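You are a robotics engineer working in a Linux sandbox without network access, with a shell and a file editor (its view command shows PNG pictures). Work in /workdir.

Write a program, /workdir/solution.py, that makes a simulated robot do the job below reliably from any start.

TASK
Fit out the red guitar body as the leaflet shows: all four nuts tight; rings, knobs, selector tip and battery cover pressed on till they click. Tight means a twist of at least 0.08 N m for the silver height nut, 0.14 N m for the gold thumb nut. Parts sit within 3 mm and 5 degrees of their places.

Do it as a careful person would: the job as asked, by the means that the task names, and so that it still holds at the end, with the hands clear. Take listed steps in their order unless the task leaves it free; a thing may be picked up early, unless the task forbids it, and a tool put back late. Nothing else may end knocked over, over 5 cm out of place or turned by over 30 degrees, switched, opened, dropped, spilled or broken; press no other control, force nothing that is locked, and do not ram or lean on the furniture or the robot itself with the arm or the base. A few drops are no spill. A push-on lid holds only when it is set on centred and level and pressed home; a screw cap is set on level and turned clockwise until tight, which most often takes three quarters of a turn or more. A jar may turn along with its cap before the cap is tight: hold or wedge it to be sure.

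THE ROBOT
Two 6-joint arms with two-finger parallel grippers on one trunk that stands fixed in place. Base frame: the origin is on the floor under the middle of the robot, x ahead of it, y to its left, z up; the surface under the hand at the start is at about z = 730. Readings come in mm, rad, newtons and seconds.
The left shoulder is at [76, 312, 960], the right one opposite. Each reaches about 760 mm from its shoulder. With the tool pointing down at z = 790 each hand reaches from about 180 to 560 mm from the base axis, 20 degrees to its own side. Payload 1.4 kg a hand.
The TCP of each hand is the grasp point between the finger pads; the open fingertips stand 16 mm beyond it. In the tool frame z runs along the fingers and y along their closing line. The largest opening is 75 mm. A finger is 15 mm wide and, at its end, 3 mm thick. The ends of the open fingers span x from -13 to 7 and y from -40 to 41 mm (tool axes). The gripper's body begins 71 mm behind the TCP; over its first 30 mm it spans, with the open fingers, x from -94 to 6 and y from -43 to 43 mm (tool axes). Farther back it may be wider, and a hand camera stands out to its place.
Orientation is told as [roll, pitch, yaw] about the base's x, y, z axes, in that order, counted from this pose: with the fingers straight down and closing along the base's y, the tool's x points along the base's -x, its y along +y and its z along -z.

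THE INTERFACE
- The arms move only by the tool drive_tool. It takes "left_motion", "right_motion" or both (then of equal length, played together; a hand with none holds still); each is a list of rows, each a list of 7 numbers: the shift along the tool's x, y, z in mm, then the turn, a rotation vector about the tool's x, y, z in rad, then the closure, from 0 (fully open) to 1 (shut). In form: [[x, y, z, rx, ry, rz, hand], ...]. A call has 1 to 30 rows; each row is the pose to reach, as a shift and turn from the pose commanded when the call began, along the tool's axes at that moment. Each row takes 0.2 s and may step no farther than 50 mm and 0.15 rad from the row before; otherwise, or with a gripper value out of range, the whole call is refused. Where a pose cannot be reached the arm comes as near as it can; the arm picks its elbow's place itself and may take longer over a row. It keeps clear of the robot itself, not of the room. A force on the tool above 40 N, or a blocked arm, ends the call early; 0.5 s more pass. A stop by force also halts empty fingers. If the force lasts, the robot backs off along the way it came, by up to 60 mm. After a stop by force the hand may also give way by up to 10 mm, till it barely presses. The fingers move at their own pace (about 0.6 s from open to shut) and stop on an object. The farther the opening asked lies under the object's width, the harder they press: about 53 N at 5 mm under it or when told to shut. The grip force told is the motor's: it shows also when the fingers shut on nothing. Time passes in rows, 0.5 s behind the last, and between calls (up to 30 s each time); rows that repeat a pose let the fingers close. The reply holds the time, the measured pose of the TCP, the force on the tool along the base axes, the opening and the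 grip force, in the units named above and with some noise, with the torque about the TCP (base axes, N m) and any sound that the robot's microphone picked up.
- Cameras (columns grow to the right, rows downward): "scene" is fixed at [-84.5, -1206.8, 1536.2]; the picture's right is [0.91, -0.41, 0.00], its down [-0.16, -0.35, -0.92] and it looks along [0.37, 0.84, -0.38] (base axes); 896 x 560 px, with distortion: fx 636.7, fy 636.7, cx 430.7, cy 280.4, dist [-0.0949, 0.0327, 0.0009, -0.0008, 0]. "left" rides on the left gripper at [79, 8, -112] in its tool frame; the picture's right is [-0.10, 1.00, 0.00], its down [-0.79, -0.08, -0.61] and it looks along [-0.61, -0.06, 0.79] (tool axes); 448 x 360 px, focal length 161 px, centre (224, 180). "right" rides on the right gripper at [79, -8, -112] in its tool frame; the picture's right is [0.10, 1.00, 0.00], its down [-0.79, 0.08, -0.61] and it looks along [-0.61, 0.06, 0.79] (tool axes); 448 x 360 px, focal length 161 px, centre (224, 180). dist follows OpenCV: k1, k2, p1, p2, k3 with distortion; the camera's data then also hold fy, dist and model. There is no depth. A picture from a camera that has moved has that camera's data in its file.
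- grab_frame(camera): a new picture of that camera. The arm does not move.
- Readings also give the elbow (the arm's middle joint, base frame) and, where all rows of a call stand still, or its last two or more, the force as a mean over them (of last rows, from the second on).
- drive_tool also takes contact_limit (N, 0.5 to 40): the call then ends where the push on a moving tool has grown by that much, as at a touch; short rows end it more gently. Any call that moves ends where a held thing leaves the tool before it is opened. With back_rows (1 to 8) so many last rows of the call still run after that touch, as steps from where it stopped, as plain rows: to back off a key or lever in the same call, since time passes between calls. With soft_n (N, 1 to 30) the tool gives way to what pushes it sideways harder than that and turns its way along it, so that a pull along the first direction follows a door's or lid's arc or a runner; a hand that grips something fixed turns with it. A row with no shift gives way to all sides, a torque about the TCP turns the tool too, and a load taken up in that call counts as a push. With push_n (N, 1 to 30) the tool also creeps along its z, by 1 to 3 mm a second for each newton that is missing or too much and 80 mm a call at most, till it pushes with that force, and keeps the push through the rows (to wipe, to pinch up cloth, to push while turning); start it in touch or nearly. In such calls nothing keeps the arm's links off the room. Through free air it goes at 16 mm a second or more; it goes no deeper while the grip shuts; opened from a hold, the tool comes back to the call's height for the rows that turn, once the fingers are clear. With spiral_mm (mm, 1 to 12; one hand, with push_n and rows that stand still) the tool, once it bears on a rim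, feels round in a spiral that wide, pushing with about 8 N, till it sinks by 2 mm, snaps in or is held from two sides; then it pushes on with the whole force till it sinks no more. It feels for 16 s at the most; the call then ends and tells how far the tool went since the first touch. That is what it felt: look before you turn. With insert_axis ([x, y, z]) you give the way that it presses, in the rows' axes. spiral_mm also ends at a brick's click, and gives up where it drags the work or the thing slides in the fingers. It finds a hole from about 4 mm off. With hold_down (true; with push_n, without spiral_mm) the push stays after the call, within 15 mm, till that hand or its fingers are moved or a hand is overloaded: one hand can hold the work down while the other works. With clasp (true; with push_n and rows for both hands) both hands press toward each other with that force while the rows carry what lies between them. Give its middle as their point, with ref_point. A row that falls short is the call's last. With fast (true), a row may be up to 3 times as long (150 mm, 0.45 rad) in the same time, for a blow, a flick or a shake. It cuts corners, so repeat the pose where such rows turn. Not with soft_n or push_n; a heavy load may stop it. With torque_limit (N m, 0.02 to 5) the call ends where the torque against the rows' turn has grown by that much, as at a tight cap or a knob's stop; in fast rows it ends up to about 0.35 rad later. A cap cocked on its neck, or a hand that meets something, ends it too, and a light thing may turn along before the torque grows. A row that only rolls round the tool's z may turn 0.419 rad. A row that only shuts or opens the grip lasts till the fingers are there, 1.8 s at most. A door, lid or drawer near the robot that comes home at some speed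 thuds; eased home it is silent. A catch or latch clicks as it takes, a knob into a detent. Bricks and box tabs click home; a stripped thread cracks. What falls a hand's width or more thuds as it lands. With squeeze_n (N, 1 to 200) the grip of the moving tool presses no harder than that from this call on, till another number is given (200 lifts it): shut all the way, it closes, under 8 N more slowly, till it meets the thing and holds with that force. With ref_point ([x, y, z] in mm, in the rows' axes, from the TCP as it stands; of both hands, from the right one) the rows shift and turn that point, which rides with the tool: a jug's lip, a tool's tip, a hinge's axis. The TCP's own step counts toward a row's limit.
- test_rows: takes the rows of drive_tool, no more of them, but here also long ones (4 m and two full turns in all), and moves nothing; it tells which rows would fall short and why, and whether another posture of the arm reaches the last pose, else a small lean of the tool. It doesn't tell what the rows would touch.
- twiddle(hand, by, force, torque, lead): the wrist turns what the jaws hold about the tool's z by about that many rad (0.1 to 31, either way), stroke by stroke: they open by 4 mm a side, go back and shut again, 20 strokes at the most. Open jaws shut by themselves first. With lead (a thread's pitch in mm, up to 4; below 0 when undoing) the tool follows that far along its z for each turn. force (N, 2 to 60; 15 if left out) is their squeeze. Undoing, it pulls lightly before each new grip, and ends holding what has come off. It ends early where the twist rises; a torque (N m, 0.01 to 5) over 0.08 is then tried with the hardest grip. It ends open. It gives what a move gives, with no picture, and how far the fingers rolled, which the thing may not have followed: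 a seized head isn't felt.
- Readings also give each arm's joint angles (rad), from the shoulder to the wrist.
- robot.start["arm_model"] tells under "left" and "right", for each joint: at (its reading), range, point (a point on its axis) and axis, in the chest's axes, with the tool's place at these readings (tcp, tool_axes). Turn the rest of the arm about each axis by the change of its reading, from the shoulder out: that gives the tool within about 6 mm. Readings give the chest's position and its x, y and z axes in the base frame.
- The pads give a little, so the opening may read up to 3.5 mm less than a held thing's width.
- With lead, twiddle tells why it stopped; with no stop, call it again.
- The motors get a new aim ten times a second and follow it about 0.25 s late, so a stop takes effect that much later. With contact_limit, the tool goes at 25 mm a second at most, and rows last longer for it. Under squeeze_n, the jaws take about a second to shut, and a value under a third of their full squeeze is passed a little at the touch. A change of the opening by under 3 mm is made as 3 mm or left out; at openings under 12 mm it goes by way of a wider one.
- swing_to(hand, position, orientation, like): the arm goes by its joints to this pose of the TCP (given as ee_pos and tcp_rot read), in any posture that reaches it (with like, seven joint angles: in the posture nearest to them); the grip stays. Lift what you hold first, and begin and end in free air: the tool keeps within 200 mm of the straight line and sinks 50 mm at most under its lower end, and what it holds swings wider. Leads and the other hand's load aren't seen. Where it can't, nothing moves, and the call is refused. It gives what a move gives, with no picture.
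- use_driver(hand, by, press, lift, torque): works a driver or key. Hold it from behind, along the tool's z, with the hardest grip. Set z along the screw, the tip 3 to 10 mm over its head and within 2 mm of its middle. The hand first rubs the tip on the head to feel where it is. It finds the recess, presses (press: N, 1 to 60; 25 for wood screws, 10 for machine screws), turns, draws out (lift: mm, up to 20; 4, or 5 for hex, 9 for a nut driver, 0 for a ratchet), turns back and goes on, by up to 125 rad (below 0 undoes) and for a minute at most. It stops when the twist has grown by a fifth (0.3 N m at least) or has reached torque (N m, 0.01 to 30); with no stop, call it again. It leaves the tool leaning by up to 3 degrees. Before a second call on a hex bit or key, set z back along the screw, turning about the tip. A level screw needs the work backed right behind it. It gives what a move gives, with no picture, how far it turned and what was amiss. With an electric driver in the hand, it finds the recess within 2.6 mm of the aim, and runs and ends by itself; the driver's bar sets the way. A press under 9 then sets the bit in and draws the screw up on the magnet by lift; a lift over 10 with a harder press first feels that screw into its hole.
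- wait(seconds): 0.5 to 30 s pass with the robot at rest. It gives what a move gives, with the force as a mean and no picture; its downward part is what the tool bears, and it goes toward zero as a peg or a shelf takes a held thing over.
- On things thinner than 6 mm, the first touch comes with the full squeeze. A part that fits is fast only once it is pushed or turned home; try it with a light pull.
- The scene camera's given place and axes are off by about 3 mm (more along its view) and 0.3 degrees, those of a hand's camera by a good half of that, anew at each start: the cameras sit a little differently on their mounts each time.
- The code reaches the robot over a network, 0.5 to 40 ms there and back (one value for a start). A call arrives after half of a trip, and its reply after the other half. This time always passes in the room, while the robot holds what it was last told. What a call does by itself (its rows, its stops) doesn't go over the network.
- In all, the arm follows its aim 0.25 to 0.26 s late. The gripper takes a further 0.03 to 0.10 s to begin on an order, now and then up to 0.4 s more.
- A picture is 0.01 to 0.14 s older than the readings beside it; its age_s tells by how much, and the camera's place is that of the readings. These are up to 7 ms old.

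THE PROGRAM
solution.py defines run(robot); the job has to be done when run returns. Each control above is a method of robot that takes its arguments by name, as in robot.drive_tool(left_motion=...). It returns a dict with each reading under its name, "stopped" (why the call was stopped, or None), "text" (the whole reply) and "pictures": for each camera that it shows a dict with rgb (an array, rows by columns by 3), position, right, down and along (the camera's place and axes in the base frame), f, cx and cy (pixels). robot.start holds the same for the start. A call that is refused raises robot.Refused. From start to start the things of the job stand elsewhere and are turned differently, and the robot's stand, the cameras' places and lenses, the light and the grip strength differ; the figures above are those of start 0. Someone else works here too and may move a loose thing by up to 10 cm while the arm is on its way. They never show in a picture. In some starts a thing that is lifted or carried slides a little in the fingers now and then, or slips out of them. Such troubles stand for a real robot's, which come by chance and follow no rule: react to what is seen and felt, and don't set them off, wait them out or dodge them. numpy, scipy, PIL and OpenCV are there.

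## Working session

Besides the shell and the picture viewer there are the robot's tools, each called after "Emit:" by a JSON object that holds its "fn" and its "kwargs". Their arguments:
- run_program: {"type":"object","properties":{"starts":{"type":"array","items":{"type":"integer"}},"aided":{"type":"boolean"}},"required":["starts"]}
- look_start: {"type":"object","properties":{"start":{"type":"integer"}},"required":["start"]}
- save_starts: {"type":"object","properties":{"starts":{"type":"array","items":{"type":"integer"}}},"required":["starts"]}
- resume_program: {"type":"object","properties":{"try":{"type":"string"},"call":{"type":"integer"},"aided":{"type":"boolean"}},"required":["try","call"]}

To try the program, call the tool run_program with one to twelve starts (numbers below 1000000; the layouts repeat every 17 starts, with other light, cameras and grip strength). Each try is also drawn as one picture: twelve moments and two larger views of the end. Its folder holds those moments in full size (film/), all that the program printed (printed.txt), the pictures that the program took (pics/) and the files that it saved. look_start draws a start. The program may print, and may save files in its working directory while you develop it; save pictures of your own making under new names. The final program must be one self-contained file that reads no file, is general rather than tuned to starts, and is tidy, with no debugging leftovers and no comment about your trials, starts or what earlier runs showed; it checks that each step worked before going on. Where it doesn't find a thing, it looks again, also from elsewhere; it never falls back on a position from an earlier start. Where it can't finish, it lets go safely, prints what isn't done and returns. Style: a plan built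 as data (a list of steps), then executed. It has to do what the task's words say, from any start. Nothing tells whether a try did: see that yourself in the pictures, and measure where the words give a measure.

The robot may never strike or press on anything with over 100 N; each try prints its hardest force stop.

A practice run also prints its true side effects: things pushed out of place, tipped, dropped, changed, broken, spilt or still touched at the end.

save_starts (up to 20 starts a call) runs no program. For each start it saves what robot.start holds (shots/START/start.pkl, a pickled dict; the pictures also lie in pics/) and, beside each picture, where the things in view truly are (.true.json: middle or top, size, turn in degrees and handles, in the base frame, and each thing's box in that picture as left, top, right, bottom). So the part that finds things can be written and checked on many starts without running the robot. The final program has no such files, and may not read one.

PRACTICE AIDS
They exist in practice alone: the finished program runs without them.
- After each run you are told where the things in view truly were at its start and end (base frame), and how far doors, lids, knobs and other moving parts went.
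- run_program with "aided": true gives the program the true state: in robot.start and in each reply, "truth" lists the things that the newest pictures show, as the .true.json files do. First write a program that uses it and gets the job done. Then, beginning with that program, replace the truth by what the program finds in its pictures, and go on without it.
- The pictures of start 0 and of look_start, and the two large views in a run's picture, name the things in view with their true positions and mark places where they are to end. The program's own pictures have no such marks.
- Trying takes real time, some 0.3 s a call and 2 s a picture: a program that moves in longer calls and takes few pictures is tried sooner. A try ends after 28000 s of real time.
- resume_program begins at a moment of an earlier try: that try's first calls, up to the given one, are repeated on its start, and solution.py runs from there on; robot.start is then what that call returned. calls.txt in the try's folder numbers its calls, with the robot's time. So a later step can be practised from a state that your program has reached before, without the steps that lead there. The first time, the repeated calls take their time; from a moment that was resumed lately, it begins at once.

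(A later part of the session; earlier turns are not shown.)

```bash
cd /workdir && cat dev/30_fit.py dev/40_arm.py dev/45_hand.py
```

```text
# ---------------------------------------------------------------- fitting shapes to pictures


class View:
    """A hand camera's picture, the camera's pose, and the things that hide parts of it."""

    def __init__(self, picture, pose, screens=()):
        self.rgb = np.ascontiguousarray(picture["rgb"])
        self.pixels = self.rgb.astype(np.float32)
        self.f = picture["f"]
        self.centre = np.array([picture["cx"], picture["cy"]]) - 0.5
        self.size = np.array(self.rgb.shape[1::-1])
        self.pose, self.screens = pose, list(screens)

    @property
    def eye(self):
        return self.pose[:3, 3]

    def move(self, change):
        """Correct the camera's pose, and with it that of the hand."""
        self.pose, self.tool = change @ self.pose, change @ self.tool
        self.screens = [(shape, change @ T) for shape, T in self.screens]

    def project(self, points):
        local = (points - self.eye) @ self.pose[:3, :3]
        depth = np.maximum(local[..., 2], 1.0)
        return local[..., :2] / depth[..., None] * self.f + self.centre, depth

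    def rays(self, uv):
        xy = (np.asarray(uv, float) - self.centre) / self.f
        return unit(np.concatenate([xy, np.ones_like(xy[..., :1])], -1) @ self.pose[:3, :3].T)

    def shows(self, points, margin=2, screens=()):
        uv, depth = self.project(points)
        ok = (depth > 20) & (uv > margin).all(1) & (uv < self.size - 1 - margin).all(1)
        for shape, T in [*self.screens, *screens]:
            if ok.any():
                back = inv(T)
                ok[ok] = ~shape.blocks(apply(back, points[ok]), apply(back, self.eye))
        return ok


def sample(image, uv, how=cv2.INTER_LINEAR):
    uv = uv.astype(np.float32)
    return cv2.remap(image, uv[..., 0], uv[..., 1], how, borderMode=cv2.BORDER_REPLICATE)


def edge_evidence(view, pieces, T, reach, screens=()):
    """Look across each visible model edge for colour steps.

    pieces are (shape, pose in the model's frame). Gives the edge points, the derivative of
    their offset (px) by the model's twist, their weights, and the offsets and strengths
    of the three best steps at each.
    """
    rows = []
    for shape, local in pieces:
        pose = T @ local
        e = shape.seen_from(apply(inv(pose), view.eye))
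        rows.append(np.c_[apply(pose, e[:, :3]), e[:, 3:6] @ pose[:3, :3].T, e[:, 13:]])
    e = np.vstack(rows)
    e = e[view.shows(e[:, :3], 2, screens)]
    if len(e) < 3:
        return None
    points = e[:, :3]
    uv, depth = view.project(points)
    along = view.project(points + 0.1 * e[:, 3:6])[0] - uv
    weight = e[:, 6] * np.minimum(np.linalg.norm(along, axis=1) * 10, 1.5)
    along = unit(along)
    normal = np.c_[-along[:, 1], along[:, 0]]
    steps = np.arange(-reach - 1.5, reach + 1.6, 0.5)
    line = uv[:, None] + steps[:, None] * normal[:, None]
    profile = sum(sample(view.pixels, line + s * along[:, None], cv2.INTER_CUBIC)
                  for s in (-0.8, 0, 0.8)) / 3
    change = profile[:, 3:] - profile[:, :-3]
    steps = (steps[3:] + steps[:-3]) / 2
    size = np.where(e[:, 7:] > 0, np.maximum(change[..., 0], 0) * 1.5, np.linalg.norm(change, axis=2))
    before, middle, after = size[:, :-2], size[:, 1:-1], size[:, 2:]
    peak = np.where((middle > before) & (middle >= after), middle, 0)
    offset = steps[1:-1] + 0.25 * np.clip((after - before) / (2 * middle - before - after + 1e-3), -1, 1)
    near_best = cv2.dilate(size, np.ones((1, 11), np.uint8))[:, 1:-1]
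    strength = peak ** 2 / (peak ** 2 + 18 ** 2) * np.minimum(1.6 * peak / (near_best + 1e-3), 1) ** 2
    best = np.argsort(-strength * np.exp(-0.5 * (offset / reach) ** 2), 1)[:, :3]
    pull = np.c_[normal * view.f, -((uv - view.centre) * normal).sum(1)] / depth[:, None]
    pull = pull @ view.pose[:3, :3].T
    slope = np.c_[pull, cross(points - T[:3, 3], pull)]
    return points, slope, weight, np.take_along_axis(offset, best, 1), np.take_along_axis(strength, best, 1)


@dataclass
class Fit:
    pose: np.ndarray
    information: np.ndarray  # what the pictures alone tell of the pose
    score: float = 0.0  # the share of the visible edges that were found
    amount: float = 0.0  # how much edge was visible


def fit(views, pieces, start, cov, reaches=(5, 3, 2), prior=None, screens=()):
    """Move a model from its start pose until its edges lie on those of the pictures."""
    if isinstance(pieces, Shape):
        pieces = [(pieces, np.eye(4))]
    prior = start if prior is None else prior
    stiffness = np.linalg.inv(cov)
    result = Fit(start, np.zeros((6, 6)))
    for reach in reaches:
        found = [edge_evidence(view, pieces, result.pose, reach, screens) for view in views]
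        found = [f for f in found if f is not None]
        if not found:
            break
        _, slope, weight, offset, strength = (np.concatenate(part) for part in zip(*found))
        home, step = twist_to(result.pose, prior), np.zeros(6)
        for sigma in np.geomspace(0.55 * reach, max(0.2 * reach, 0.6), 6):
            match = strength * np.exp(-0.5 * ((offset - (slope @ step)[:, None]) / sigma) ** 2)
            share = match / (match.sum(1, keepdims=True) + 0.1)
            trust = weight / max(sigma, 0.8) ** 2
            information = slope.T @ (slope * (trust * share.sum(1))[:, None])
            wish = slope.T @ (trust * (share * offset).sum(1))
            step = np.linalg.solve(information + stiffness, wish + stiffness @ home)
        match = strength * np.exp(-0.5 * ((offset - (slope @ step)[:, None]) / 0.7) ** 2)
        result = Fit(nudge(result.pose, step), information, weight @ match.max(1) / weight.sum(), weight.sum())
    return result


# ---------------------------------------------------------------- the arms

JOINTS = [0, 1, 3, 4, 5, 6]  # the readings of the six real joints
FRICTION = np.array([6, 25, 15, 12, 9, 10]) * 1e-3  # how far each joint trails its command


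def read_pose(reply, side):
    roll, pitch, yaw = reply[side + "_tcp_rot"]
    return frame(reply[side + "_ee_pos"], rot(yaw * Z) @ rot(pitch * Y) @ rot(roll * X) @ DOWN)


class Chain:
    """The kinematics of one arm: a turning shoulder, three joints in one plane, and a wrist."""

    def __init__(self, start, side):
        model = start["arm_model"][side]
        self.low, self.high = np.array(model["range"])[JOINTS].T
        self.points = np.array(model["point"])[JOINTS] + start["chest position"]
        self.axes = unit(np.array(model["axis"])[JOINTS])
        self.tool = frame(np.add(model["tcp"], start["chest position"]), np.array(model["tool_axes"]).T)
        self.tool, axes, self.points = self.links(-np.array(model["at"])[JOINTS])
        self.axes, self.tool[:3, :3] = axes.round(), self.tool[:3, :3].round()
        self.mirror, self.shoulder = -self.axes[0, 2], self.points[0]
        self.points[:, 1] = self.shoulder[1]
        self.points[4] = self.points[5] = self.points[3] + Z * (self.points[4, 2] - self.points[3, 2])
        self.wrist = apply(inv(self.tool), self.points[4]) * [1, 0, 1]
        self.tool[:3, 3] = self.points[4] - self.tool[:3, :3] @ self.wrist

    def links(self, q):
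        """The tool's pose, and each joint's axis and place."""
        R, t, axes, points = np.eye(3), np.zeros(3), [], []
        for axis, point, turn in zip(self.axes, self.points, q):
            axes.append(R @ axis)
            points.append(R @ point + t)
            R = R @ rot(axis * turn)
            t = points[-1] - R @ point
        return frame(t, R) @ self.tool, np.array(axes), np.array(points)

    def forward(self, q):
        return self.links(q)[0]

    def jacobian(self, q, origin=None):
        T, axes, points = self.links(q)
        return np.vstack([cross(axes, (T[:3, 3] if origin is None else origin) - points).T, axes.T])

    def inverse(self, T):
        """The joint angles for one pose or many; NaN where it is too far or too near."""
        offset, upper, fore, hand = np.diff(self.points[:5], axis=0)
        wrist = T[..., :3, :3] @ self.wrist + T[..., :3, 3] - self.shoulder
        azimuth = np.arctan2(wrist[..., 1], wrist[..., 0])
        c, s = np.cos(azimuth)[..., None], np.sin(azimuth)[..., None]
        out, side, up = c * T[..., 0, :3] + s * T[..., 1, :3], c * T[..., 1, :3] - s * T[..., 0, :3], T[..., 2, :3]
        pitch = np.arctan2(out[..., 2], up[..., 2]) % (2 * np.pi)
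        swing = np.arccos(np.clip(-self.mirror * side[..., 2], -1, 1))
        u = np.cos(pitch)[..., None] * out - np.sin(pitch)[..., None] * up
        roll = self.mirror * np.arctan2(u[..., 1], u[..., 0])
        r = np.hypot(wrist[..., 0], wrist[..., 1]) - offset[0] - hand[2] * np.sin(pitch)
        z = wrist[..., 2] - offset[2] - hand[2] * np.cos(pitch)
        a, b = np.linalg.norm(upper), np.linalg.norm(fore)
        cosine = (r * r + z * z - a * a - b * b) / (2 * a * b)
        bend = np.arccos(np.where(np.abs(cosine) <= 1, cosine, np.nan))
        lift = np.arctan2(r, z) - np.arctan2(b * np.sin(bend), a + b * np.cos(bend))
        elbow = bend - np.arctan2(fore[0], fore[2])
        return np.stack([-self.mirror * azimuth, lift, elbow, pitch - lift - elbow, swing, roll], -1)

    def room(self, q):
        """How far (rad) these angles stay from the joints' limits and from a straight elbow."""
        low = np.maximum(self.low, [-1.3, -9, 0.55, -9, 0.5, -9])
        high = np.minimum(self.high, [1.3, 9, 9, 9, 2.6, 9])
        return np.nan_to_num(np.minimum(q - low, high - q), nan=-1).min(-1)

    def gravity(self, q):
        """Roughly the weight's torque (N m) about each joint."""
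        T, axes, points = self.links(q)
        masses = [(1.3, points[2], 2), (1.0, points[3], 3), (0.9, apply(T, [-44, 0, -125]), 6)]
        return sum(-0.00981 * m * cross(axes, p - points)[:, 2] * (np.arange(6) < n) for m, p, n in masses)


def camera_pose(picture):
    axes = np.c_[picture["right"], picture["down"], picture["along"]]
    return frame(picture["position"], rot(rotvec(axes)))


class Geometry:
    """Where a hand and its camera truly are over the guitar body, given what the motors read.

    The unknowns are the pose of the robot's base, each joint's offset and sag, the first
    joint's play and the tool's seat. They are learnt from sightings of the body and the board.
    """

    SPREAD = np.r_[0.01, [0.03] * 2, [0.05] * 3, 0.002, 0.002, 0.008, 0.01, 0.1, [0.3] * 3, [0.002] * 3]
    USUAL = np.r_[np.zeros(6), 0.001, 0, 0.01, 0.02, -0.5, np.zeros(6)]
    BASE_SPREAD = np.array([30, 30, 3, 0.01, 0.01, 0.1])

    def __init__(self, start, side):
        self.chain = Chain(start, side)
        self.mount = inv(read_pose(start, side)) @ camera_pose(start["pictures"][side])
        self.reset(frame([0, 0, BODY_Z]))

    def reset(self, body):
        """Start anew from a rough pose of the body in the base frame."""
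        self.body, self.rough, self.errors, self.sightings = body, body, self.USUAL.copy(), []
        self.cov = np.diag(np.r_[self.BASE_SPREAD, self.SPREAD] ** 2)

    def basis(self, q, lag=0.0):
        return np.c_[np.eye(6), np.diag(self.chain.gravity(q))[:, 1:5], np.eye(6)[:, 0] * lag]

    def seat(self):
        return frame(self.errors[11:14], rot(self.errors[14:]))

    def tool(self, q, lag=0.0):
        return inv(self.body) @ self.chain.forward(q + self.basis(q, lag) @ self.errors[:11]) @ self.seat()

    def rough_joints(self, goals):
        """About the readings for each of these tool poses."""
        return self.chain.inverse(self.body @ goals) - self.errors[:6]

    def joints(self, goal):
        """The readings at which the tool is truly at the goal."""
        q = self.chain.inverse(self.body @ goal @ inv(self.seat()))
        return q - self.basis(q - self.errors[:6]) @ self.errors[:11] if np.isfinite(q).all() else q

    def slope(self, q, lag, origin):
        """How the unknowns shift and turn a frame at this origin that rides with the hand."""
        basis, T = self.basis(q, lag), self.tool(q, lag)
        back = np.kron(np.eye(2), self.body[:3, :3].T)
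        joints = back @ self.chain.jacobian(q + basis @ self.errors[:11], apply(self.body, origin))
        seat = carry(T[:3, 3], origin) @ np.kron(np.eye(2), T[:3, :3])
        wobble = joints * [8e-4, 8e-4, 8e-4, 2e-3, 2e-3, 2e-3]
        return np.c_[-carry(np.zeros(3), origin) @ back, joints @ basis, seat], wobble @ wobble.T + spread(0.2, 5e-4)

    def doubt(self, q, lag, origin=np.zeros(3)):
        """The covariance of where the hand's camera sees a frame at the origin."""
        J, noise = self.slope(q, lag, origin)
        return J @ self.cov @ J.T + noise

    def learn(self, q, lag, camera, result):
        """Take in a fit of the body to a picture that was taken to be from this camera pose."""
        noise = self.slope(q, lag, np.zeros(3))[1]
        weight = result.information @ np.linalg.inv(np.eye(6) + noise @ result.information)
        self.sightings.append((q, lag, inv(camera) @ result.pose, weight))
        stiffness = np.r_[self.BASE_SPREAD, self.SPREAD] ** -2
        for _ in range(2):
            A = np.diag(stiffness)
            b = stiffness * np.r_[twist_to(self.body, self.rough), self.USUAL - self.errors]
            for q, lag, seen, weight in self.sightings:
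                miss = twist_to(np.eye(4), self.tool(q, lag) @ self.mount @ seen)
                J = self.slope(q, lag, np.zeros(3))[0]
                weight = weight / max(1, miss @ weight @ miss / 12) ** 0.5
                A, b = A + J.T @ weight @ J, b - J.T @ weight @ miss
            self.cov = np.linalg.inv(A)
            step = self.cov @ b
            self.body, self.errors = nudge(self.body, step[:6]), self.errors + step[6:]

    def fit_mount(self, pictures, width):
        """Find the camera's place on the hand from the outline of the open fingers."""
        pieces = [(shape.outline_only(), T) for shape, T in hand_pieces(width)[:2]]
        views = [View(picture, self.mount) for picture in pictures]
        result = fit(views, pieces, np.eye(4), spread(1.7, 0.002), (7, 5, 3, 2))
        if result.score > 0.5:
            self.mount = inv(result.pose) @ self.mount


# ---------------------------------------------------------------- driving a hand

SAFE_Z = 62.0  # over the body's top face, nothing of the job stands this high
PARKED = np.array([-0.75, 0.05, 1.75, 1.35, 1.57, 0.0])
SHAKE = FRICTION * [1, 1, -1, 1, 1, 1]
USUAL_TRIM = np.array([0, -3, -3, 0, 0, 0]) * 1e-3
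STIFFNESS = np.array([80, 80, 80, 10, 10, 10]) * 1e3  # N mm per rad
HAND_CORNERS = np.array([[x, y, z] for x, z in ((7, 16), (-6, 16), (-94, -71), (100, -100)) for y in (-40, 40)], float)


class Trouble(Exception):
    """A step did not go as it should."""


class Hand:
    """One arm with its gripper and camera. Poses are the true ones, in the guitar body's frame."""

    def __init__(self, robot, side):
        self.robot, self.side = robot, side
        self.geometry = Geometry(robot.start, side)
        self.chain, self.given_mount = self.geometry.chain, self.geometry.mount
        self.opening, self.load, self.hold = FULL_OPENING, None, None
        self.take(robot.start)
        self.aim, self.trim = self.q, USUAL_TRIM

    def take(self, reply):
        self.reply = reply
        self.q = self.chain.inverse(read_pose(reply, self.side))
        self.width = reply[self.side + "_width"]

    @property
    def lag(self):
        return float(np.clip(self.aim[0] - self.q[0], -0.008, 0.008))

    @property
    def pose(self):
        return self.geometry.tool(self.q, self.lag)

    def joints(self, goal):
        q = self.geometry.joints(goal)
        if self.chain.room(q) < -0.03:
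            raise Trouble("out of reach")
        return q

    def play(self, path, **options):
        """Run through these joint angles, one a row. False if the robot stopped on the way."""
        closure = 1 - self.opening / FULL_OPENING
        for i in range(0, len(path), 24):
            back = inv(self.chain.forward(self.aim))
            steps = [back @ self.chain.forward(q) for q in path[i:i + 24]]
            rows = [[*T[:3, 3].tolist(), *rotvec(T[:3, :3]).tolist(), closure] for T in steps]
            self.take(self.robot.drive_tool(**{self.side + "_motion": rows}, **options))
            self.aim = path[i + len(rows) - 1]
            if self.reply["stopped"] or "out of reach" in self.reply["text"]:
                self.relax()
                return False
        return True

    def relax(self):
        """Command the pose that the hand is in, so that it presses on nothing."""
        self.aim, side = self.q, self.side
        with contextlib.suppress(self.robot.Refused):
            self.take(self.robot.swing_to(hand=side, position=self.reply[side + "_ee_pos"],
                                          orientation=self.reply[side + "_tcp_rot"],
                                          like=self.reply[side + "_joint angles"]))

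    def grip(self, opening, **options):
        self.opening = float(np.clip(opening, 0, FULL_OPENING))
        return self.play([self.aim], **options)

    def paced(self, path, step=40.0, turn=0.11):
        """Rows along a path of joint angles from the present aim, with a gentle start and end."""
        path = np.array([self.aim, *path])
        poses = [self.chain.forward(q) for q in path]
        moves = np.array([twist_to(a, b) for a, b in zip(poses, poses[1:])])
        cost = np.maximum(np.linalg.norm(moves[:, :3], axis=1) / step, np.linalg.norm(moves[:, 3:], axis=1) / turn)
        done = np.r_[0, np.cumsum(cost + 1e-6)]
        n = int(np.ceil(done[-1])) + 1
        share = np.cumsum(np.minimum(np.minimum(np.arange(n) + 0.5, n - 0.5 - np.arange(n)), 1))
        return list(np.array([np.interp(share / share[-1] * done[-1], done, column) for column in path.T]).T)

    def line(self, start, goal, n=6):
        twist = twist_to(start, goal)
        return [self.joints(nudge(start, twist * t)) for t in np.linspace(0, 1, n + 1)[1:]]

    def lowest(self, T):
        points = HAND_CORNERS if self.load is None else np.vstack([HAND_CORNERS, apply(self.hold, self.load.kind.corners)])
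        return apply(T, points)[:, 2].min()

    def travel(self, goal, rest=2):
        """Go through free air, high over the work; the goal is a pose or joint angles."""
        end = goal if goal.ndim == 1 else self.joints(goal)
        poses = [self.geometry.tool(q) for q in np.linspace(self.aim, end, 13)]
        floor = SAFE_Z if np.linalg.norm(twist_to(poses[0], poses[-1]) * [1, 1, 0, 60, 60, 60]) > 30 else -np.inf
        path = [self.geometry.joints(raised(T, max(0, floor - self.lowest(T)))) for T in poses]
        path = [q for q in path if self.chain.room(q) > -0.05]
        if not self.play(self.paced(path + [end]) + [end] * rest):
            raise Trouble("the arm met something on its way")

    def glide(self, goal, force=None, shake=1.0, step=5.0):
        """Go straight to a pose, leading each joint by its friction, and shake the joints to rest on it."""
        start = self.pose
        way = twist_to(start, goal)
        n = int(np.ceil(max(np.linalg.norm(way[:3]) / step, np.linalg.norm(way[3:]) / 0.06)))
        line = np.array([self.q, *self.line(start, goal, n)])
        path = list(line[1:] + FRICTION * np.clip(np.diff(line, axis=0) * n / 0.002, -1, 1))
        if shake:
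            path += [line[-1] + shake * s * SHAKE for s in np.repeat([1.1, -1.0, 0.9, -0.8], 2)] + [line[-1]]
        lead = self.trim + (0 if force is None else self.strain(force))
        if not self.play(self.in_rows([q + lead for q in path + path[-1:] * (0 if shake else 2)])):
            raise Trouble("the hand met something")
        return twist_to(goal, self.pose)

    def settle(self, goal, within=0.8, step=10.0):
        """Come to rest on a pose in free air, learning what the joints fall short by."""
        for i in range(4):
            miss = self.glide(goal, shake=1.3 if i else 1.1, step=step)
            self.trim = np.clip(self.trim + 0.6 * (self.joints(goal) - self.q), -0.5 * FRICTION, 0.5 * FRICTION)
            if np.linalg.norm(miss[:3] * [1, 1, 0.5]) < within:
                break

    def rates(self):
        """How the TCP moves with each joint."""
        return self.geometry.body[:3, :3].T @ self.chain.jacobian(self.q)[:3]

    def dip(self, depth):
        """Go down (or up) a little by the shoulder alone, which alone keeps its line in spite of the friction."""
        turn, aim = -depth / self.rates()[2, 1], self.aim.copy()
        aim[1] = self.q[1] + self.trim[1] + np.sign(turn) * FRICTION[1]
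        if not self.play([aim + share * turn * np.eye(6)[1] for share in (0, 0.33, 0.67, 1)]):
            raise Trouble("the hand met something")

    def over(self, goal, height):
        """The pose from which a dip by this height ends on the goal."""
        way = self.rates()[:, 1]
        return frame(goal[:3, 3] + way * height / way[2], goal[:3, :3])

    def circle(self, start, centre, turn, force=0.0, **options):
        """Turn the tool about the upright line through the centre, from the start pose."""
        n = int(np.ceil(abs(turn) / 0.11))
        about = [frame(centre, rot(t * Z)) @ frame(-centre) for t in np.linspace(0, turn, n + 1)]
        line = np.array([self.joints(T @ start) for T in about])
        path = line + FRICTION * np.clip(np.gradient(line, axis=0) / 0.004, -1, 1) + self.trim
        if force:
            path += [self.strain(-force * Z, apply(inv(start), centre), q) for q in line]
        return self.play(self.in_rows(path), **options)

    def wiggle(self, force=2.0, size=3.0, rows=12):
        """Push down with the shoulder and the elbow, and stir the wrist so that the load slides into a hole."""
        strain = self.strain(-force * Z)
        aim = self.q + self.trim + strain + FRICTION * np.sign(strain) * [0, 1, 0, 0, 0, 0]
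        turns = np.arange(rows) * np.pi / 2.5
        stir = size * np.sin(np.linspace(0.5, np.pi, rows))[:, None] ** 0.5 * FRICTION
        stir *= np.c_[0 * turns, 0 * turns, 0 * turns, np.cos(turns), np.sin(turns), 0 * turns]
        self.play(self.in_rows(aim + stir))

    def strain(self, force, point=None, q=None):
        """How far each joint's command has to lead so that a point of the tool pushes with this force."""
        q = self.q if q is None else q
        point = point if point is not None else np.zeros(3) if self.load is None else self.hold[:3, 3]
        jacobian = self.chain.jacobian(q, apply(self.chain.forward(q), point))[:3]
        return jacobian.T @ (self.geometry.body[:3, :3] @ force) / STIFFNESS

    def press(self, force, point=None):
        """Push straight down with a force that grows and fades; gives the pose under the full force."""
        rest, strain = self.q + self.trim, self.strain(-force * Z, point)
        self.play(self.in_rows([rest + strain * s for s in (*np.linspace(0, 1, 7)[1:], 1, 1)]))
        pose, heard = self.pose, self.reply["text"]
        note(tag='press', e=self.aim - self.q, strain=strain)
        self.play(self.in_rows([self.q + self.trim + strain * s for s in (0.7, 0.35, 0, 0)]))
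        return pose, heard

    def in_rows(self, path):
        """The path, with steps that are too long for a row cut up."""
        rows, last = [], self.aim
        for q in path:
            move = twist_to(self.chain.forward(last), self.chain.forward(q))
            n = int(max(np.linalg.norm(move[:3]) / 42, np.linalg.norm(move[3:]) / 0.13)) + 1
            rows += list(np.linspace(last, q, n + 1)[1:])
            last = q
        return rows

    def look(self):
        picture = self.robot.grab_frame(camera=self.side)["pictures"][self.side]
        self.q = self.chain.inverse(camera_pose(picture) @ inv(self.given_mount))
        T = self.pose
        view = View(picture, T @ self.geometry.mount, [(shape, T @ local) for shape, local in hand_pieces(self.width)])
        view.picture, view.tool, view.q, view.lag = picture, T, self.q, self.lag
        return view

    def gaze(self, target, distance, tilt, turn=0.0, lean=0.0):
        """The tool pose from which the camera sees the target clear of the fingers."""
        out = target - apply(inv(self.geometry.body), self.chain.shoulder)
        R = rot(np.arctan2(out[1], out[0]) * Z) @ rot(lean * X) @ rot(-tilt * Y) @ rot(turn * Z) @ DOWN
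        return frame(target - R @ (self.geometry.mount[:3, 3] + distance * unit(np.array([-0.17, 0, 1]))), R)

    def reachable_gaze(self, target, distance, tilt=0.0, turn=0.0, lean=0.0):
        """The gaze nearest to the one asked that the arm can take, or None."""
        for more in (0, 0.15, -0.15, 0.3, -0.3, 0.45, 0.6, 0.75):
            for farther in (0, 30, 60):
                T = self.gaze(target, distance + farther, tilt + more, turn, lean)
                if self.chain.room(self.geometry.rough_joints(T)) > 0.08 and self.lowest(T) > SAFE_Z:
                    return T
        return None
```

```bash
cd /workdir && cat dev/50_body.py dev/55_plan.py dev/70_act.py
```

```text
# ---------------------------------------------------------------- finding the guitar body


def spot_body(view):
    """The pose of the red body's outline in a picture, in the frame of the camera's pose."""
    cell, half = 4.0, 52
    rgb = view.pixels
    red = np.where((rgb[..., 0] > 1.7 * rgb[..., 1:].max(2)) & (rgb[..., 0] > 45), 1, -1).astype(np.float32)
    xs, ys = np.meshgrid(np.arange(50, 1000, cell), np.arange(-550, 550, cell))
    ground = np.stack([xs, ys, np.full_like(xs, BODY_Z)], -1)
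    plan = sample(red, view.project(ground)[0]) * view.shows(ground.reshape(-1, 3)).reshape(xs.shape)
    best = (0, None)
    for yaw in np.arange(72) * np.pi / 36:
        outline = (OUTLINE @ rot(yaw * Z)[:2, :2].T / cell + half).round().astype(np.int32)
        stencil = cv2.polylines(np.zeros((2 * half + 1,) * 2, np.float32), [outline], True, -1, 9)
        match = cv2.matchTemplate(plan.astype(np.float32), cv2.fillPoly(stencil, [outline], 1), cv2.TM_CCORR)
        _, score, _, (i, j) = cv2.minMaxLoc(match)
        if score / np.abs(stencil).sum() > best[0]:
            best = (score / np.abs(stencil).sum(), frame(ground[j + half, i + half], rot(yaw * Z)))
    return best[1] if best[0] > 0.3 else None


def learn_from(hand, view, marks):
    """Fit the body's marks to a picture, let the arm learn from it, and put the view right."""
    geometry = hand.geometry
    cov = geometry.doubt(view.q, view.lag)
    starts = [np.eye(4)]
    if not geometry.sightings:
        starts = [frame([x, y, 0], rot(yaw * Z)) for x in (-12, 0, 12) for y in (-12, 0, 12) for yaw in (-0.07, 0, 0.07)]
    reaches = (8, 6, 4, 3, 2) if len(geometry.sightings) < 6 else (4, 3, 2)
    result = max((fit([view], marks, T, cov, reaches, np.eye(4)) for T in starts), key=lambda r: r.score * r.amount)
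    if result.score < 0.55 or result.amount < (20 if geometry.sightings else 90):
        return False
    geometry.learn(view.q, view.lag, view.pose, result)
    view.move(geometry.tool(view.q, view.lag) @ inv(view.tool))
    view.move(inv(fit([view], marks, np.eye(4), geometry.doubt(view.q, view.lag), (3, 2)).pose))
    return True


def find_body(hand, marks):
    """Look for the body from one place after another, until its pockets are made out."""
    geometry, views = hand.geometry, []
    for x, y, distance in ((510, 0, 330), (510, 0, 260), (500, 150, 330), (500, -150, 330), (400, 0, 380), (620, 0, 380)):
        geometry.reset(frame([0, 0, BODY_Z]))
        goal = hand.reachable_gaze(np.array([x, y, 0.0]), distance, 0.3)
        if goal is None:
            continue
        hand.travel(goal, 4)
        view = hand.look()
        view.move(geometry.body)
        body = spot_body(view)
        if body is not None:
            geometry.reset(body)
            hand.travel(hand.reachable_gaze(np.array([-20.0, 0, 0]), 240, 0.3), 4)
            if learn_from(hand, hand.look(), marks):
                return
    raise Trouble("the guitar body was not found")


# ---------------------------------------------------------------- planning grasps

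PEGS = [(-180, 10), (-145, -120), (2, -97), (88, -114)]
STANDS = [(247, -45, 16, 0), (322, -50, 8, 0)]  # x, y, radius, top
STOPS = [(330, 0), (350, 120), (350, -120), (400, 230), (400, -230), (430, 340), (430, -340)]  # in the base frame
NEAREST = 295.0  # nothing is set down nearer to the robot than this
TRUNK_X = 165.0  # the hands stay farther ahead than this
MOVE_COST = 5.0
NUT_ROOM = 6.0  # how far each finger stands off a nut between strokes


class Ground:
    """The height of whatever the hand must keep off, as a map."""

    CELL, CORNER, SIZE = 1.5, np.array([-690.0, -480.0]), (920, 560)

    def __init__(self, parts):
        self.map = np.full(self.SIZE[::-1], TABLE_Z - BODY_Z, np.float32)
        self.add(BOARD, BOARD_Z - BODY_Z)
        self.add(OUTLINE, 0)
        for x, y, r, top in [(x, y, 8, -12) for x, y in PEGS] + STANDS:
            self.add(circle(r, x, y), top)
        for y in range(185, 300, 10):
            self.add(rectangle(640, 200, 20, y + 100), (y - 195) * 3.0)
        for shape, T in [(POSTS, np.eye(4))] + [(part.kind.shape, part.pose) for part in parts]:
            for body in shape.solids:
                points = apply(T, body.corners)
                self.add(cv2.convexHull(points[:, :2].astype(np.float32))[:, 0], points[:, 2].max())
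        self.maps = np.array([cv2.dilate(self.map, cv2.getStructuringElement(cv2.MORPH_ELLIPSE, (n, n))) + margin
                              for n, margin in ((13, 3.0), (3, 0.8))])

    def cells(self, xy):
        return np.clip(((xy - self.CORNER) / self.CELL).round(), 0, np.subtract(self.SIZE, 1)).astype(np.int32)

    def add(self, outline, top):
        cells = self.cells(outline)
        (i, j), (k, m) = cells.min(0), cells.max(0) + 1
        window = self.map[j:m, i:k]
        inside = cv2.fillPoly(np.zeros(window.shape, np.uint8), [cells - [i, j]], 1) > 0
        window[inside] = np.maximum(window[inside], top)

    def height(self, xy):
        cells = self.cells(xy)
        return self.map[cells[..., 1], cells[..., 0]]

    def clearance(self, poses, width, body):
        """How far each pose of a hand that is open so wide stays above everything; -inf at the trunk."""
        points = hand_at(width) @ poses[:, :3, :3].transpose(0, 2, 1) + poses[:, None, :3, 3]
        cells = self.cells(points[..., :2])
        above = (points[..., 2] - self.maps[HAND_TIP.astype(int), cells[..., 1], cells[..., 0]]).min(1)
        return np.where((points @ body[0, :3]).min(1) + body[0, 3] > TRUNK_X, above, -np.inf)

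    def rests(self, kind, body):
        """Poses in which a part could be set down on the bench, clear of other things and near the robot."""
        kernel = np.ones((3, 3), np.uint8)
        flat = (cv2.dilate(self.map, kernel) == cv2.erode(self.map, kernel)) & (self.map <= BOARD_Z - BODY_Z)
        room = cv2.distanceTransform(flat.astype(np.uint8), cv2.DIST_L2, 3) * self.CELL
        xy = np.stack(np.meshgrid(*[np.arange(0, n, 4) for n in self.SIZE]), -1).reshape(-1, 2) * self.CELL + self.CORNER
        ahead = apply(body, at_height(xy, 0))[:, :2]
        worth = np.where(ahead[:, 0] > NEAREST, 4 * np.minimum(room[::4, ::4].ravel(), kind.radius + 30), -np.inf)
        for i in {(worth - np.linalg.norm(ahead - anchor, axis=1)).argmax() for anchor in STOPS}:
            for up in kind.rests:
                for yaw in np.arange(1 if kind.round and up[2] else 8) * np.pi / (8 if up[2] else 4):
                    pose = resting(kind, rot(yaw * Z) @ turn_onto(up, Z), np.r_[xy[i], self.height(xy[i])])
                    cells = self.cells(apply(pose, kind.shape.edges[:, :3])[:, :2])
                    if room[cells[:, 1], cells[:, 0]].min() > 5:
                        yield pose


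def pose_costs(hand, ground, poses, width, opening, drop=0.0, spare=0.06):
    """What speaks against each tool pose (inf if it can't be taken), and how much higher it has to stay."""
    shape, T = poses.shape[:-2], poses.reshape(-1, 4, 4)
    width, opening = (np.broadcast_to(w, shape).ravel() for w in (width, opening))
    cost, lift = np.full(len(T), np.inf), np.zeros(len(T))
    cant, tilt = np.abs(T[:, 2, 1]), np.arccos(np.clip(-T[:, 2, 2], -1, 1))
    i = np.flatnonzero((cant < 0.6) & (tilt < 1.25))
    room = np.min([hand.chain.room(hand.geometry.rough_joints(frame(z * Z) @ T[i])) for z in (0, 45)], 0)
    i, room = i[room > spare], room[room > spare]
    clear = np.min([ground.clearance(T[i], w[i], hand.geometry.body) for w in (width, opening)], 0)
    lift[i] = np.maximum(-clear, 0)
    total = 0.06 / np.minimum(room, 0.3) + 1.5 * tilt[i] ** 2 + 6 * cant[i] ** 2 + 0.3 * lift[i]
    cost[i] = np.where(lift[i] <= drop, total + 0.3 / (1 + np.abs(clear)), np.inf)
    return cost.reshape(shape), lift.reshape(shape)


def squared(kind, pose):
    """The same pose, but a round part is spun so that its y lies level."""
    if not kind.round or abs(pose[2, 2]) > 0.9999:
        return pose
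    y = unit(cross(Z, pose[:3, 2]))
    return frame(pose[:3, 3], np.c_[cross(y, pose[:3, 2]), y, pose[:3, 2]])


def grasp_costs(hands, ground, kind, pose, drop=0.0):
    """The cost of each hand's each grasp of a part at this pose, and the tool's pose for it."""
    g = kind.grasps
    T = (squared(kind, pose) @ kind.alike)[:, None] @ g.poses
    cost = np.array([pose_costs(hand, ground, T, g.width, g.opening, drop)[0] for hand in hands])
    return cost.min(1), T[cost.argmin(1), np.arange(len(g.cost))]


def resting(kind, R, spot):
    """The pose in which a part that is turned so stands on a spot."""
    return frame(spot - (kind.corners @ R.T)[:, 2].min() * Z, R)


def with_toppling(kind, cost):
    """The costs of setting a part down, where it may be let go aslant and fall upright."""
    g = kind.grasps
    table = np.full((len(cost), len(kind.pinches), g.level.max() + 1, LEANS), np.inf)
    table[:, g.pinch, g.level, g.lean] = cost
    steps = round(kind.topple * LEANS / (2 * np.pi))
    return np.min([table[:, g.pinch, g.level, (g.lean + s) % LEANS] + 0.4 * abs(s) for s in range(-steps, steps + 1)], 0)


@dataclass
class Move:
    """One pick and place: the hand, the tool's pose at the part, the pinch, and where the part goes."""
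    hand: "Hand"
    tool: np.ndarray
    pinch: Pinch
    target: np.ndarray
    final: bool
    cost: float


def plan_move(hands, ground, part, goal, drop, taker=None, stage=False):
    """The first move of the cheapest way to bring a part to its goal, with stops on the bench if need be."""
    kind, g = part.kind, part.kind.grasps
    take, tools = grasp_costs(hands, ground, kind, part.pose)
    take = take + g.cost + [[0 if taker in (None, hand) else np.inf] for hand in hands]
    onward = np.where(g.final, 1.5 * grasp_costs(hands, ground, kind, goal, drop)[0], np.inf)
    ways = [(take + onward + (np.inf if stage else 0), None)]
    stops = []
    if ways[0][0].min() > MOVE_COST + 3:
        for pose in ground.rests(kind, hands[0].geometry.body):
            cost = grasp_costs(hands, ground, kind, pose)[0]
            stops.append((pose, cost + g.cost, with_toppling(kind, cost) if pose[2, 2] > 0.9 else cost + 3))
        for _ in range(3 if stops else 0):
            totals = np.array([put + (again + onward).min() + MOVE_COST for _, again, put in stops])
            ways.append((take + totals.min(0), totals.argmin(0)))
            onward = np.minimum(onward, totals.min(0))
    cost, which = min(ways, key=lambda way: way[0].min())
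    if not np.isfinite(cost.min()):
        return None
    h, j = np.unravel_index(cost.argmin(), cost.shape)
    target = goal if which is None else stops[which[h, j]][0]
    return Move(hands[h], tools[h, j], kind.pinches[g.pinch[j]], target, which is None, cost.min())


def plan_stroke(hands, ground, nut):
    """The hand, the tool's first pose and the angle of the best stroke that turns a nut clockwise."""
    g, best = nut.kind.grasps, (np.inf, None)
    tools = (frame(nut.place) @ nut.kind.alike[:ROUND])[::-1, None] @ g.poses
    for hand in hands:
        cost = pose_costs(hand, ground, tools, g.width, g.width + 2 * NUT_ROOM, spare=0.08)[0]
        worst = cost
        for steps in range(1, ROUND // 2 + 1):
            worst = np.maximum(worst, np.roll(cost, -steps, 0))
            total = worst + 1.5 * g.cost + 12 / steps
            if total.min() < best[0]:
                best = (total.min(), (hand, tools[np.unravel_index(total.argmin(), total.shape)], 2 * np.pi * steps / ROUND))
    return best[1]


# ---------------------------------------------------------------- handling the parts


def in_axes(R, cov):
    """A pose covariance that is given in a frame's own axes, in the world's."""
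    M = np.kron(np.eye(2), R)
    return M @ cov @ M.T


def fused(cov, information):
    return np.linalg.inv(np.linalg.inv(cov) + information)


class Bench:
    """The two hands, what is known of the parts, and the skills to handle them."""

    def __init__(self, robot):
        self.robot = robot
        self.hands = [Hand(robot, side) for side in ("left", "right")]
        self.parts, self.pockets, self.busy = [], dict(POCKETS), None

    def ground(self, *without):
        return Ground([part for part in self.parts if part not in without])

    def use(self, hand):
        """Get the other hand out of the way."""
        if self.busy not in (None, hand):
            self.busy.travel(PARKED, 0)
        self.busy = hand

    def marks(self):
        return [(shape, np.eye(4)) for shape in (*self.pockets.values(), BOARD_EDGE, POSTS)]

    def look(self, hand):
        view = hand.look()
        own = len(view.screens)
        view.screens += [(part.kind.shape, view.tool @ hand.hold if part is hand.load else part.pose)
                         for part in self.parts if part.fitted or part is hand.load]
        tool = view.tool
        view.anchored = learn_from(hand, view, self.marks())
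        view.screens = view.screens[:own]
        return view

    def screens(self, part):
        near = [(p.kind.shape, p.pose) for p in self.parts if p is not part and np.linalg.norm(p.place - part.place) < 110]
        return near + [(BODY, np.eye(4))]

    def refit(self, hand, view, part, reaches=(6, 4, 3, 2)):
        """Bring what is known of a part's pose up to date with a picture; gives the fit's score."""
        doubt = hand.geometry.doubt(view.q, view.lag, part.place)
        result = fit([view], part.kind.shape, part.pose, part.cov + doubt, reaches, screens=self.screens(part))
        if result.score > 0.3:
            part.pose, part.cov = result.pose, fused(part.cov + doubt, result.information) + doubt
        return result.score

    def refit_load(self, hand, view):
        part = hand.load
        start = view.tool @ hand.hold
        sight = unit(start[:3, 3] - view.eye)
        cov = in_axes(view.tool[:3, :3], spread([1.2, 0.5, 1.2], [0.01, 0.012, 0.015]))
        cov[:3, :3] -= 0.9 * np.outer(cov[:3, :3] @ sight, cov[:3, :3] @ sight) / (sight @ cov[:3, :3] @ sight)
        result = fit([view], part.kind.shape, start, cov, (5, 3, 2))
        note(tag='load', twist=twist_to(hand.hold, inv(view.tool) @ result.pose), score=result.score, pose=result.pose, view=view.pose, kind=part.kind.name)
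        if result.score > 0.3:
            hand.hold = inv(view.tool) @ result.pose
        part.pose = view.tool @ hand.hold
        return result.score

    def pick(self, part, goal, drop):
        """Take a part up on its way to the goal; gives the planned move."""
        ground, hover, taker = self.ground(part), None, None
        for _ in range(4):
            move = plan_move(self.hands, ground, part, goal, drop, taker)
            if move is None:
                raise Trouble(f"no way was found to take the {part.kind.name}")
            hand = taker = move.hand
            above = raised(move.tool, 40)
            if hover is not None and np.linalg.norm(twist_to(hover, above) * [1, 1, 1, 50, 50, 50]) < 15:
                break
            self.use(hand)
            hover, hand.opening = above, move.pinch.opening
            hand.travel(hover, 3)
            score = self.refit(hand, self.look(hand), part)
            say(f"  hover score {score:.2f}")
        hand.settle(raised(move.tool, 20), 1.2)
        miss = hand.glide(move.tool)
        hand.grip(0, squeeze_n=200)
        hold = inv(hand.pose) @ part.pose
        say(f"  {hand.side} cost {move.cost:.1f} tilt {angle(move.tool[:3, 2], -Z):.2f} final {move.final} miss {miss[:3]} width {hand.width} of {move.pinch.width}")
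        planned = inv(move.tool) @ part.pose
        planned[:3, 3] += (hold - planned)[:3, 3] * [1, 0, 1]
        hand.load, hand.hold = part, planned
        hand.glide(raised(hand.pose, 30), shake=0, step=10)
        self.refit_load(hand, self.look(hand))
        return move

    def tool_for(self, hand, goal, drop, opening, topple=0.0):
        """The best tool pose at which the load is at the goal, and how far above it has to be let go."""
        kind, hold = hand.load.kind, hand.hold
        tools = goal @ kind.alike @ inv(hold)
        cost, lift = pose_costs(hand, self.ground(hand.load), tools, hand.width, opening, drop, 0.02)
        if not np.isfinite(cost.min()):
            raise Trouble(f"the {kind.name} can't be brought to its place in this hold")
        return tools[cost.argmin()], lift[cost.argmin()]

    def let_go(self, hand, opening):
        part = hand.load
        hand.grip(opening)
        part.pose, hand.load = hand.pose @ hand.hold, None
        hand.glide(raised(hand.pose, 35), shake=0, step=10)

    def insert(self, hand, goal, entry, drop, opening, base=None):
        """Bring the load over its place and feel it in; entry is how far above the goal it first may touch."""
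        tool, lift = self.tool_for(hand, goal if base is None else base.pose @ goal, drop + 2, opening)
        turned = tool @ hand.hold if base is None else inv(base.pose) @ tool @ hand.hold
        hand.travel(raised(tool, entry + 22), 3)
        for height in (entry + 10, None):
            view = self.look(hand)
            self.refit_load(hand, view)
            if base is not None:
                self.refit(hand, view, base, (4, 3, 2))
            tool = hand.pose @ inv(view.tool) @ (turned if base is None else base.pose @ turned) @ inv(hand.hold)
            if height:
                hand.settle(raised(tool, height), 2)
        self.peck(hand, tool, entry)
        here = hand.pose
        tool[:2, 3] = here[:2, 3]
        miss = hand.glide(raised(tool, lift - 1.5))
        say(f"  down: miss {miss[:3]} {np.degrees(miss[3:])} F {hand.reply[hand.side + '_ft_force']} lift {lift:.1f}")
        return tool

    def peck(self, hand, tool, entry):
        """Dab the load on the rim, each time where the hole most likely is, until it sinks in."""
        grid = np.stack(np.meshgrid(*[np.arange(-5, 5.1, 0.25)] * 2), -1)
        far = (grid ** 2).sum(-1)
        belief = np.exp(-far / (2 * 1.1 ** 2)) + 0.05 * np.exp(-far / (2 * 2.5 ** 2))
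        top, sunk = entry, max(entry - 5, 0.45 * entry)
        for attempt in range(16):
            offset = grid.reshape(-1, 2)[cv2.GaussianBlur(belief, (0, 0), 3).argmax()]
            hand.settle(hand.over(frame(tool[:3, 3] + [*offset, top], tool[:3, :3]), 5), 1.3)
            hand.dip(hand.pose[2, 3] - tool[2, 3] - top + 2.5)
            landed = now = twist_to(tool, hand.pose)
            for _ in range(3):
                before = now[2]
                hand.wiggle()
                now = twist_to(tool, hand.pose)
                if now[2] < sunk or before - now[2] < 1:
                    break
            say(f"  peck {attempt} aim {offset} landed {landed[:3]} now {now[:3]}")
            if now[2] < sunk:
                return
            belief *= 1 - 0.85 * np.exp(-(((grid - landed[:2]) ** 2).sum(-1) / 1.2 ** 2) ** 2)
            top = now[2] + 0.5
            hand.glide(raised(hand.pose, 6), shake=0)
        raise Trouble(f"the {hand.load.kind.name} did not go in")
```

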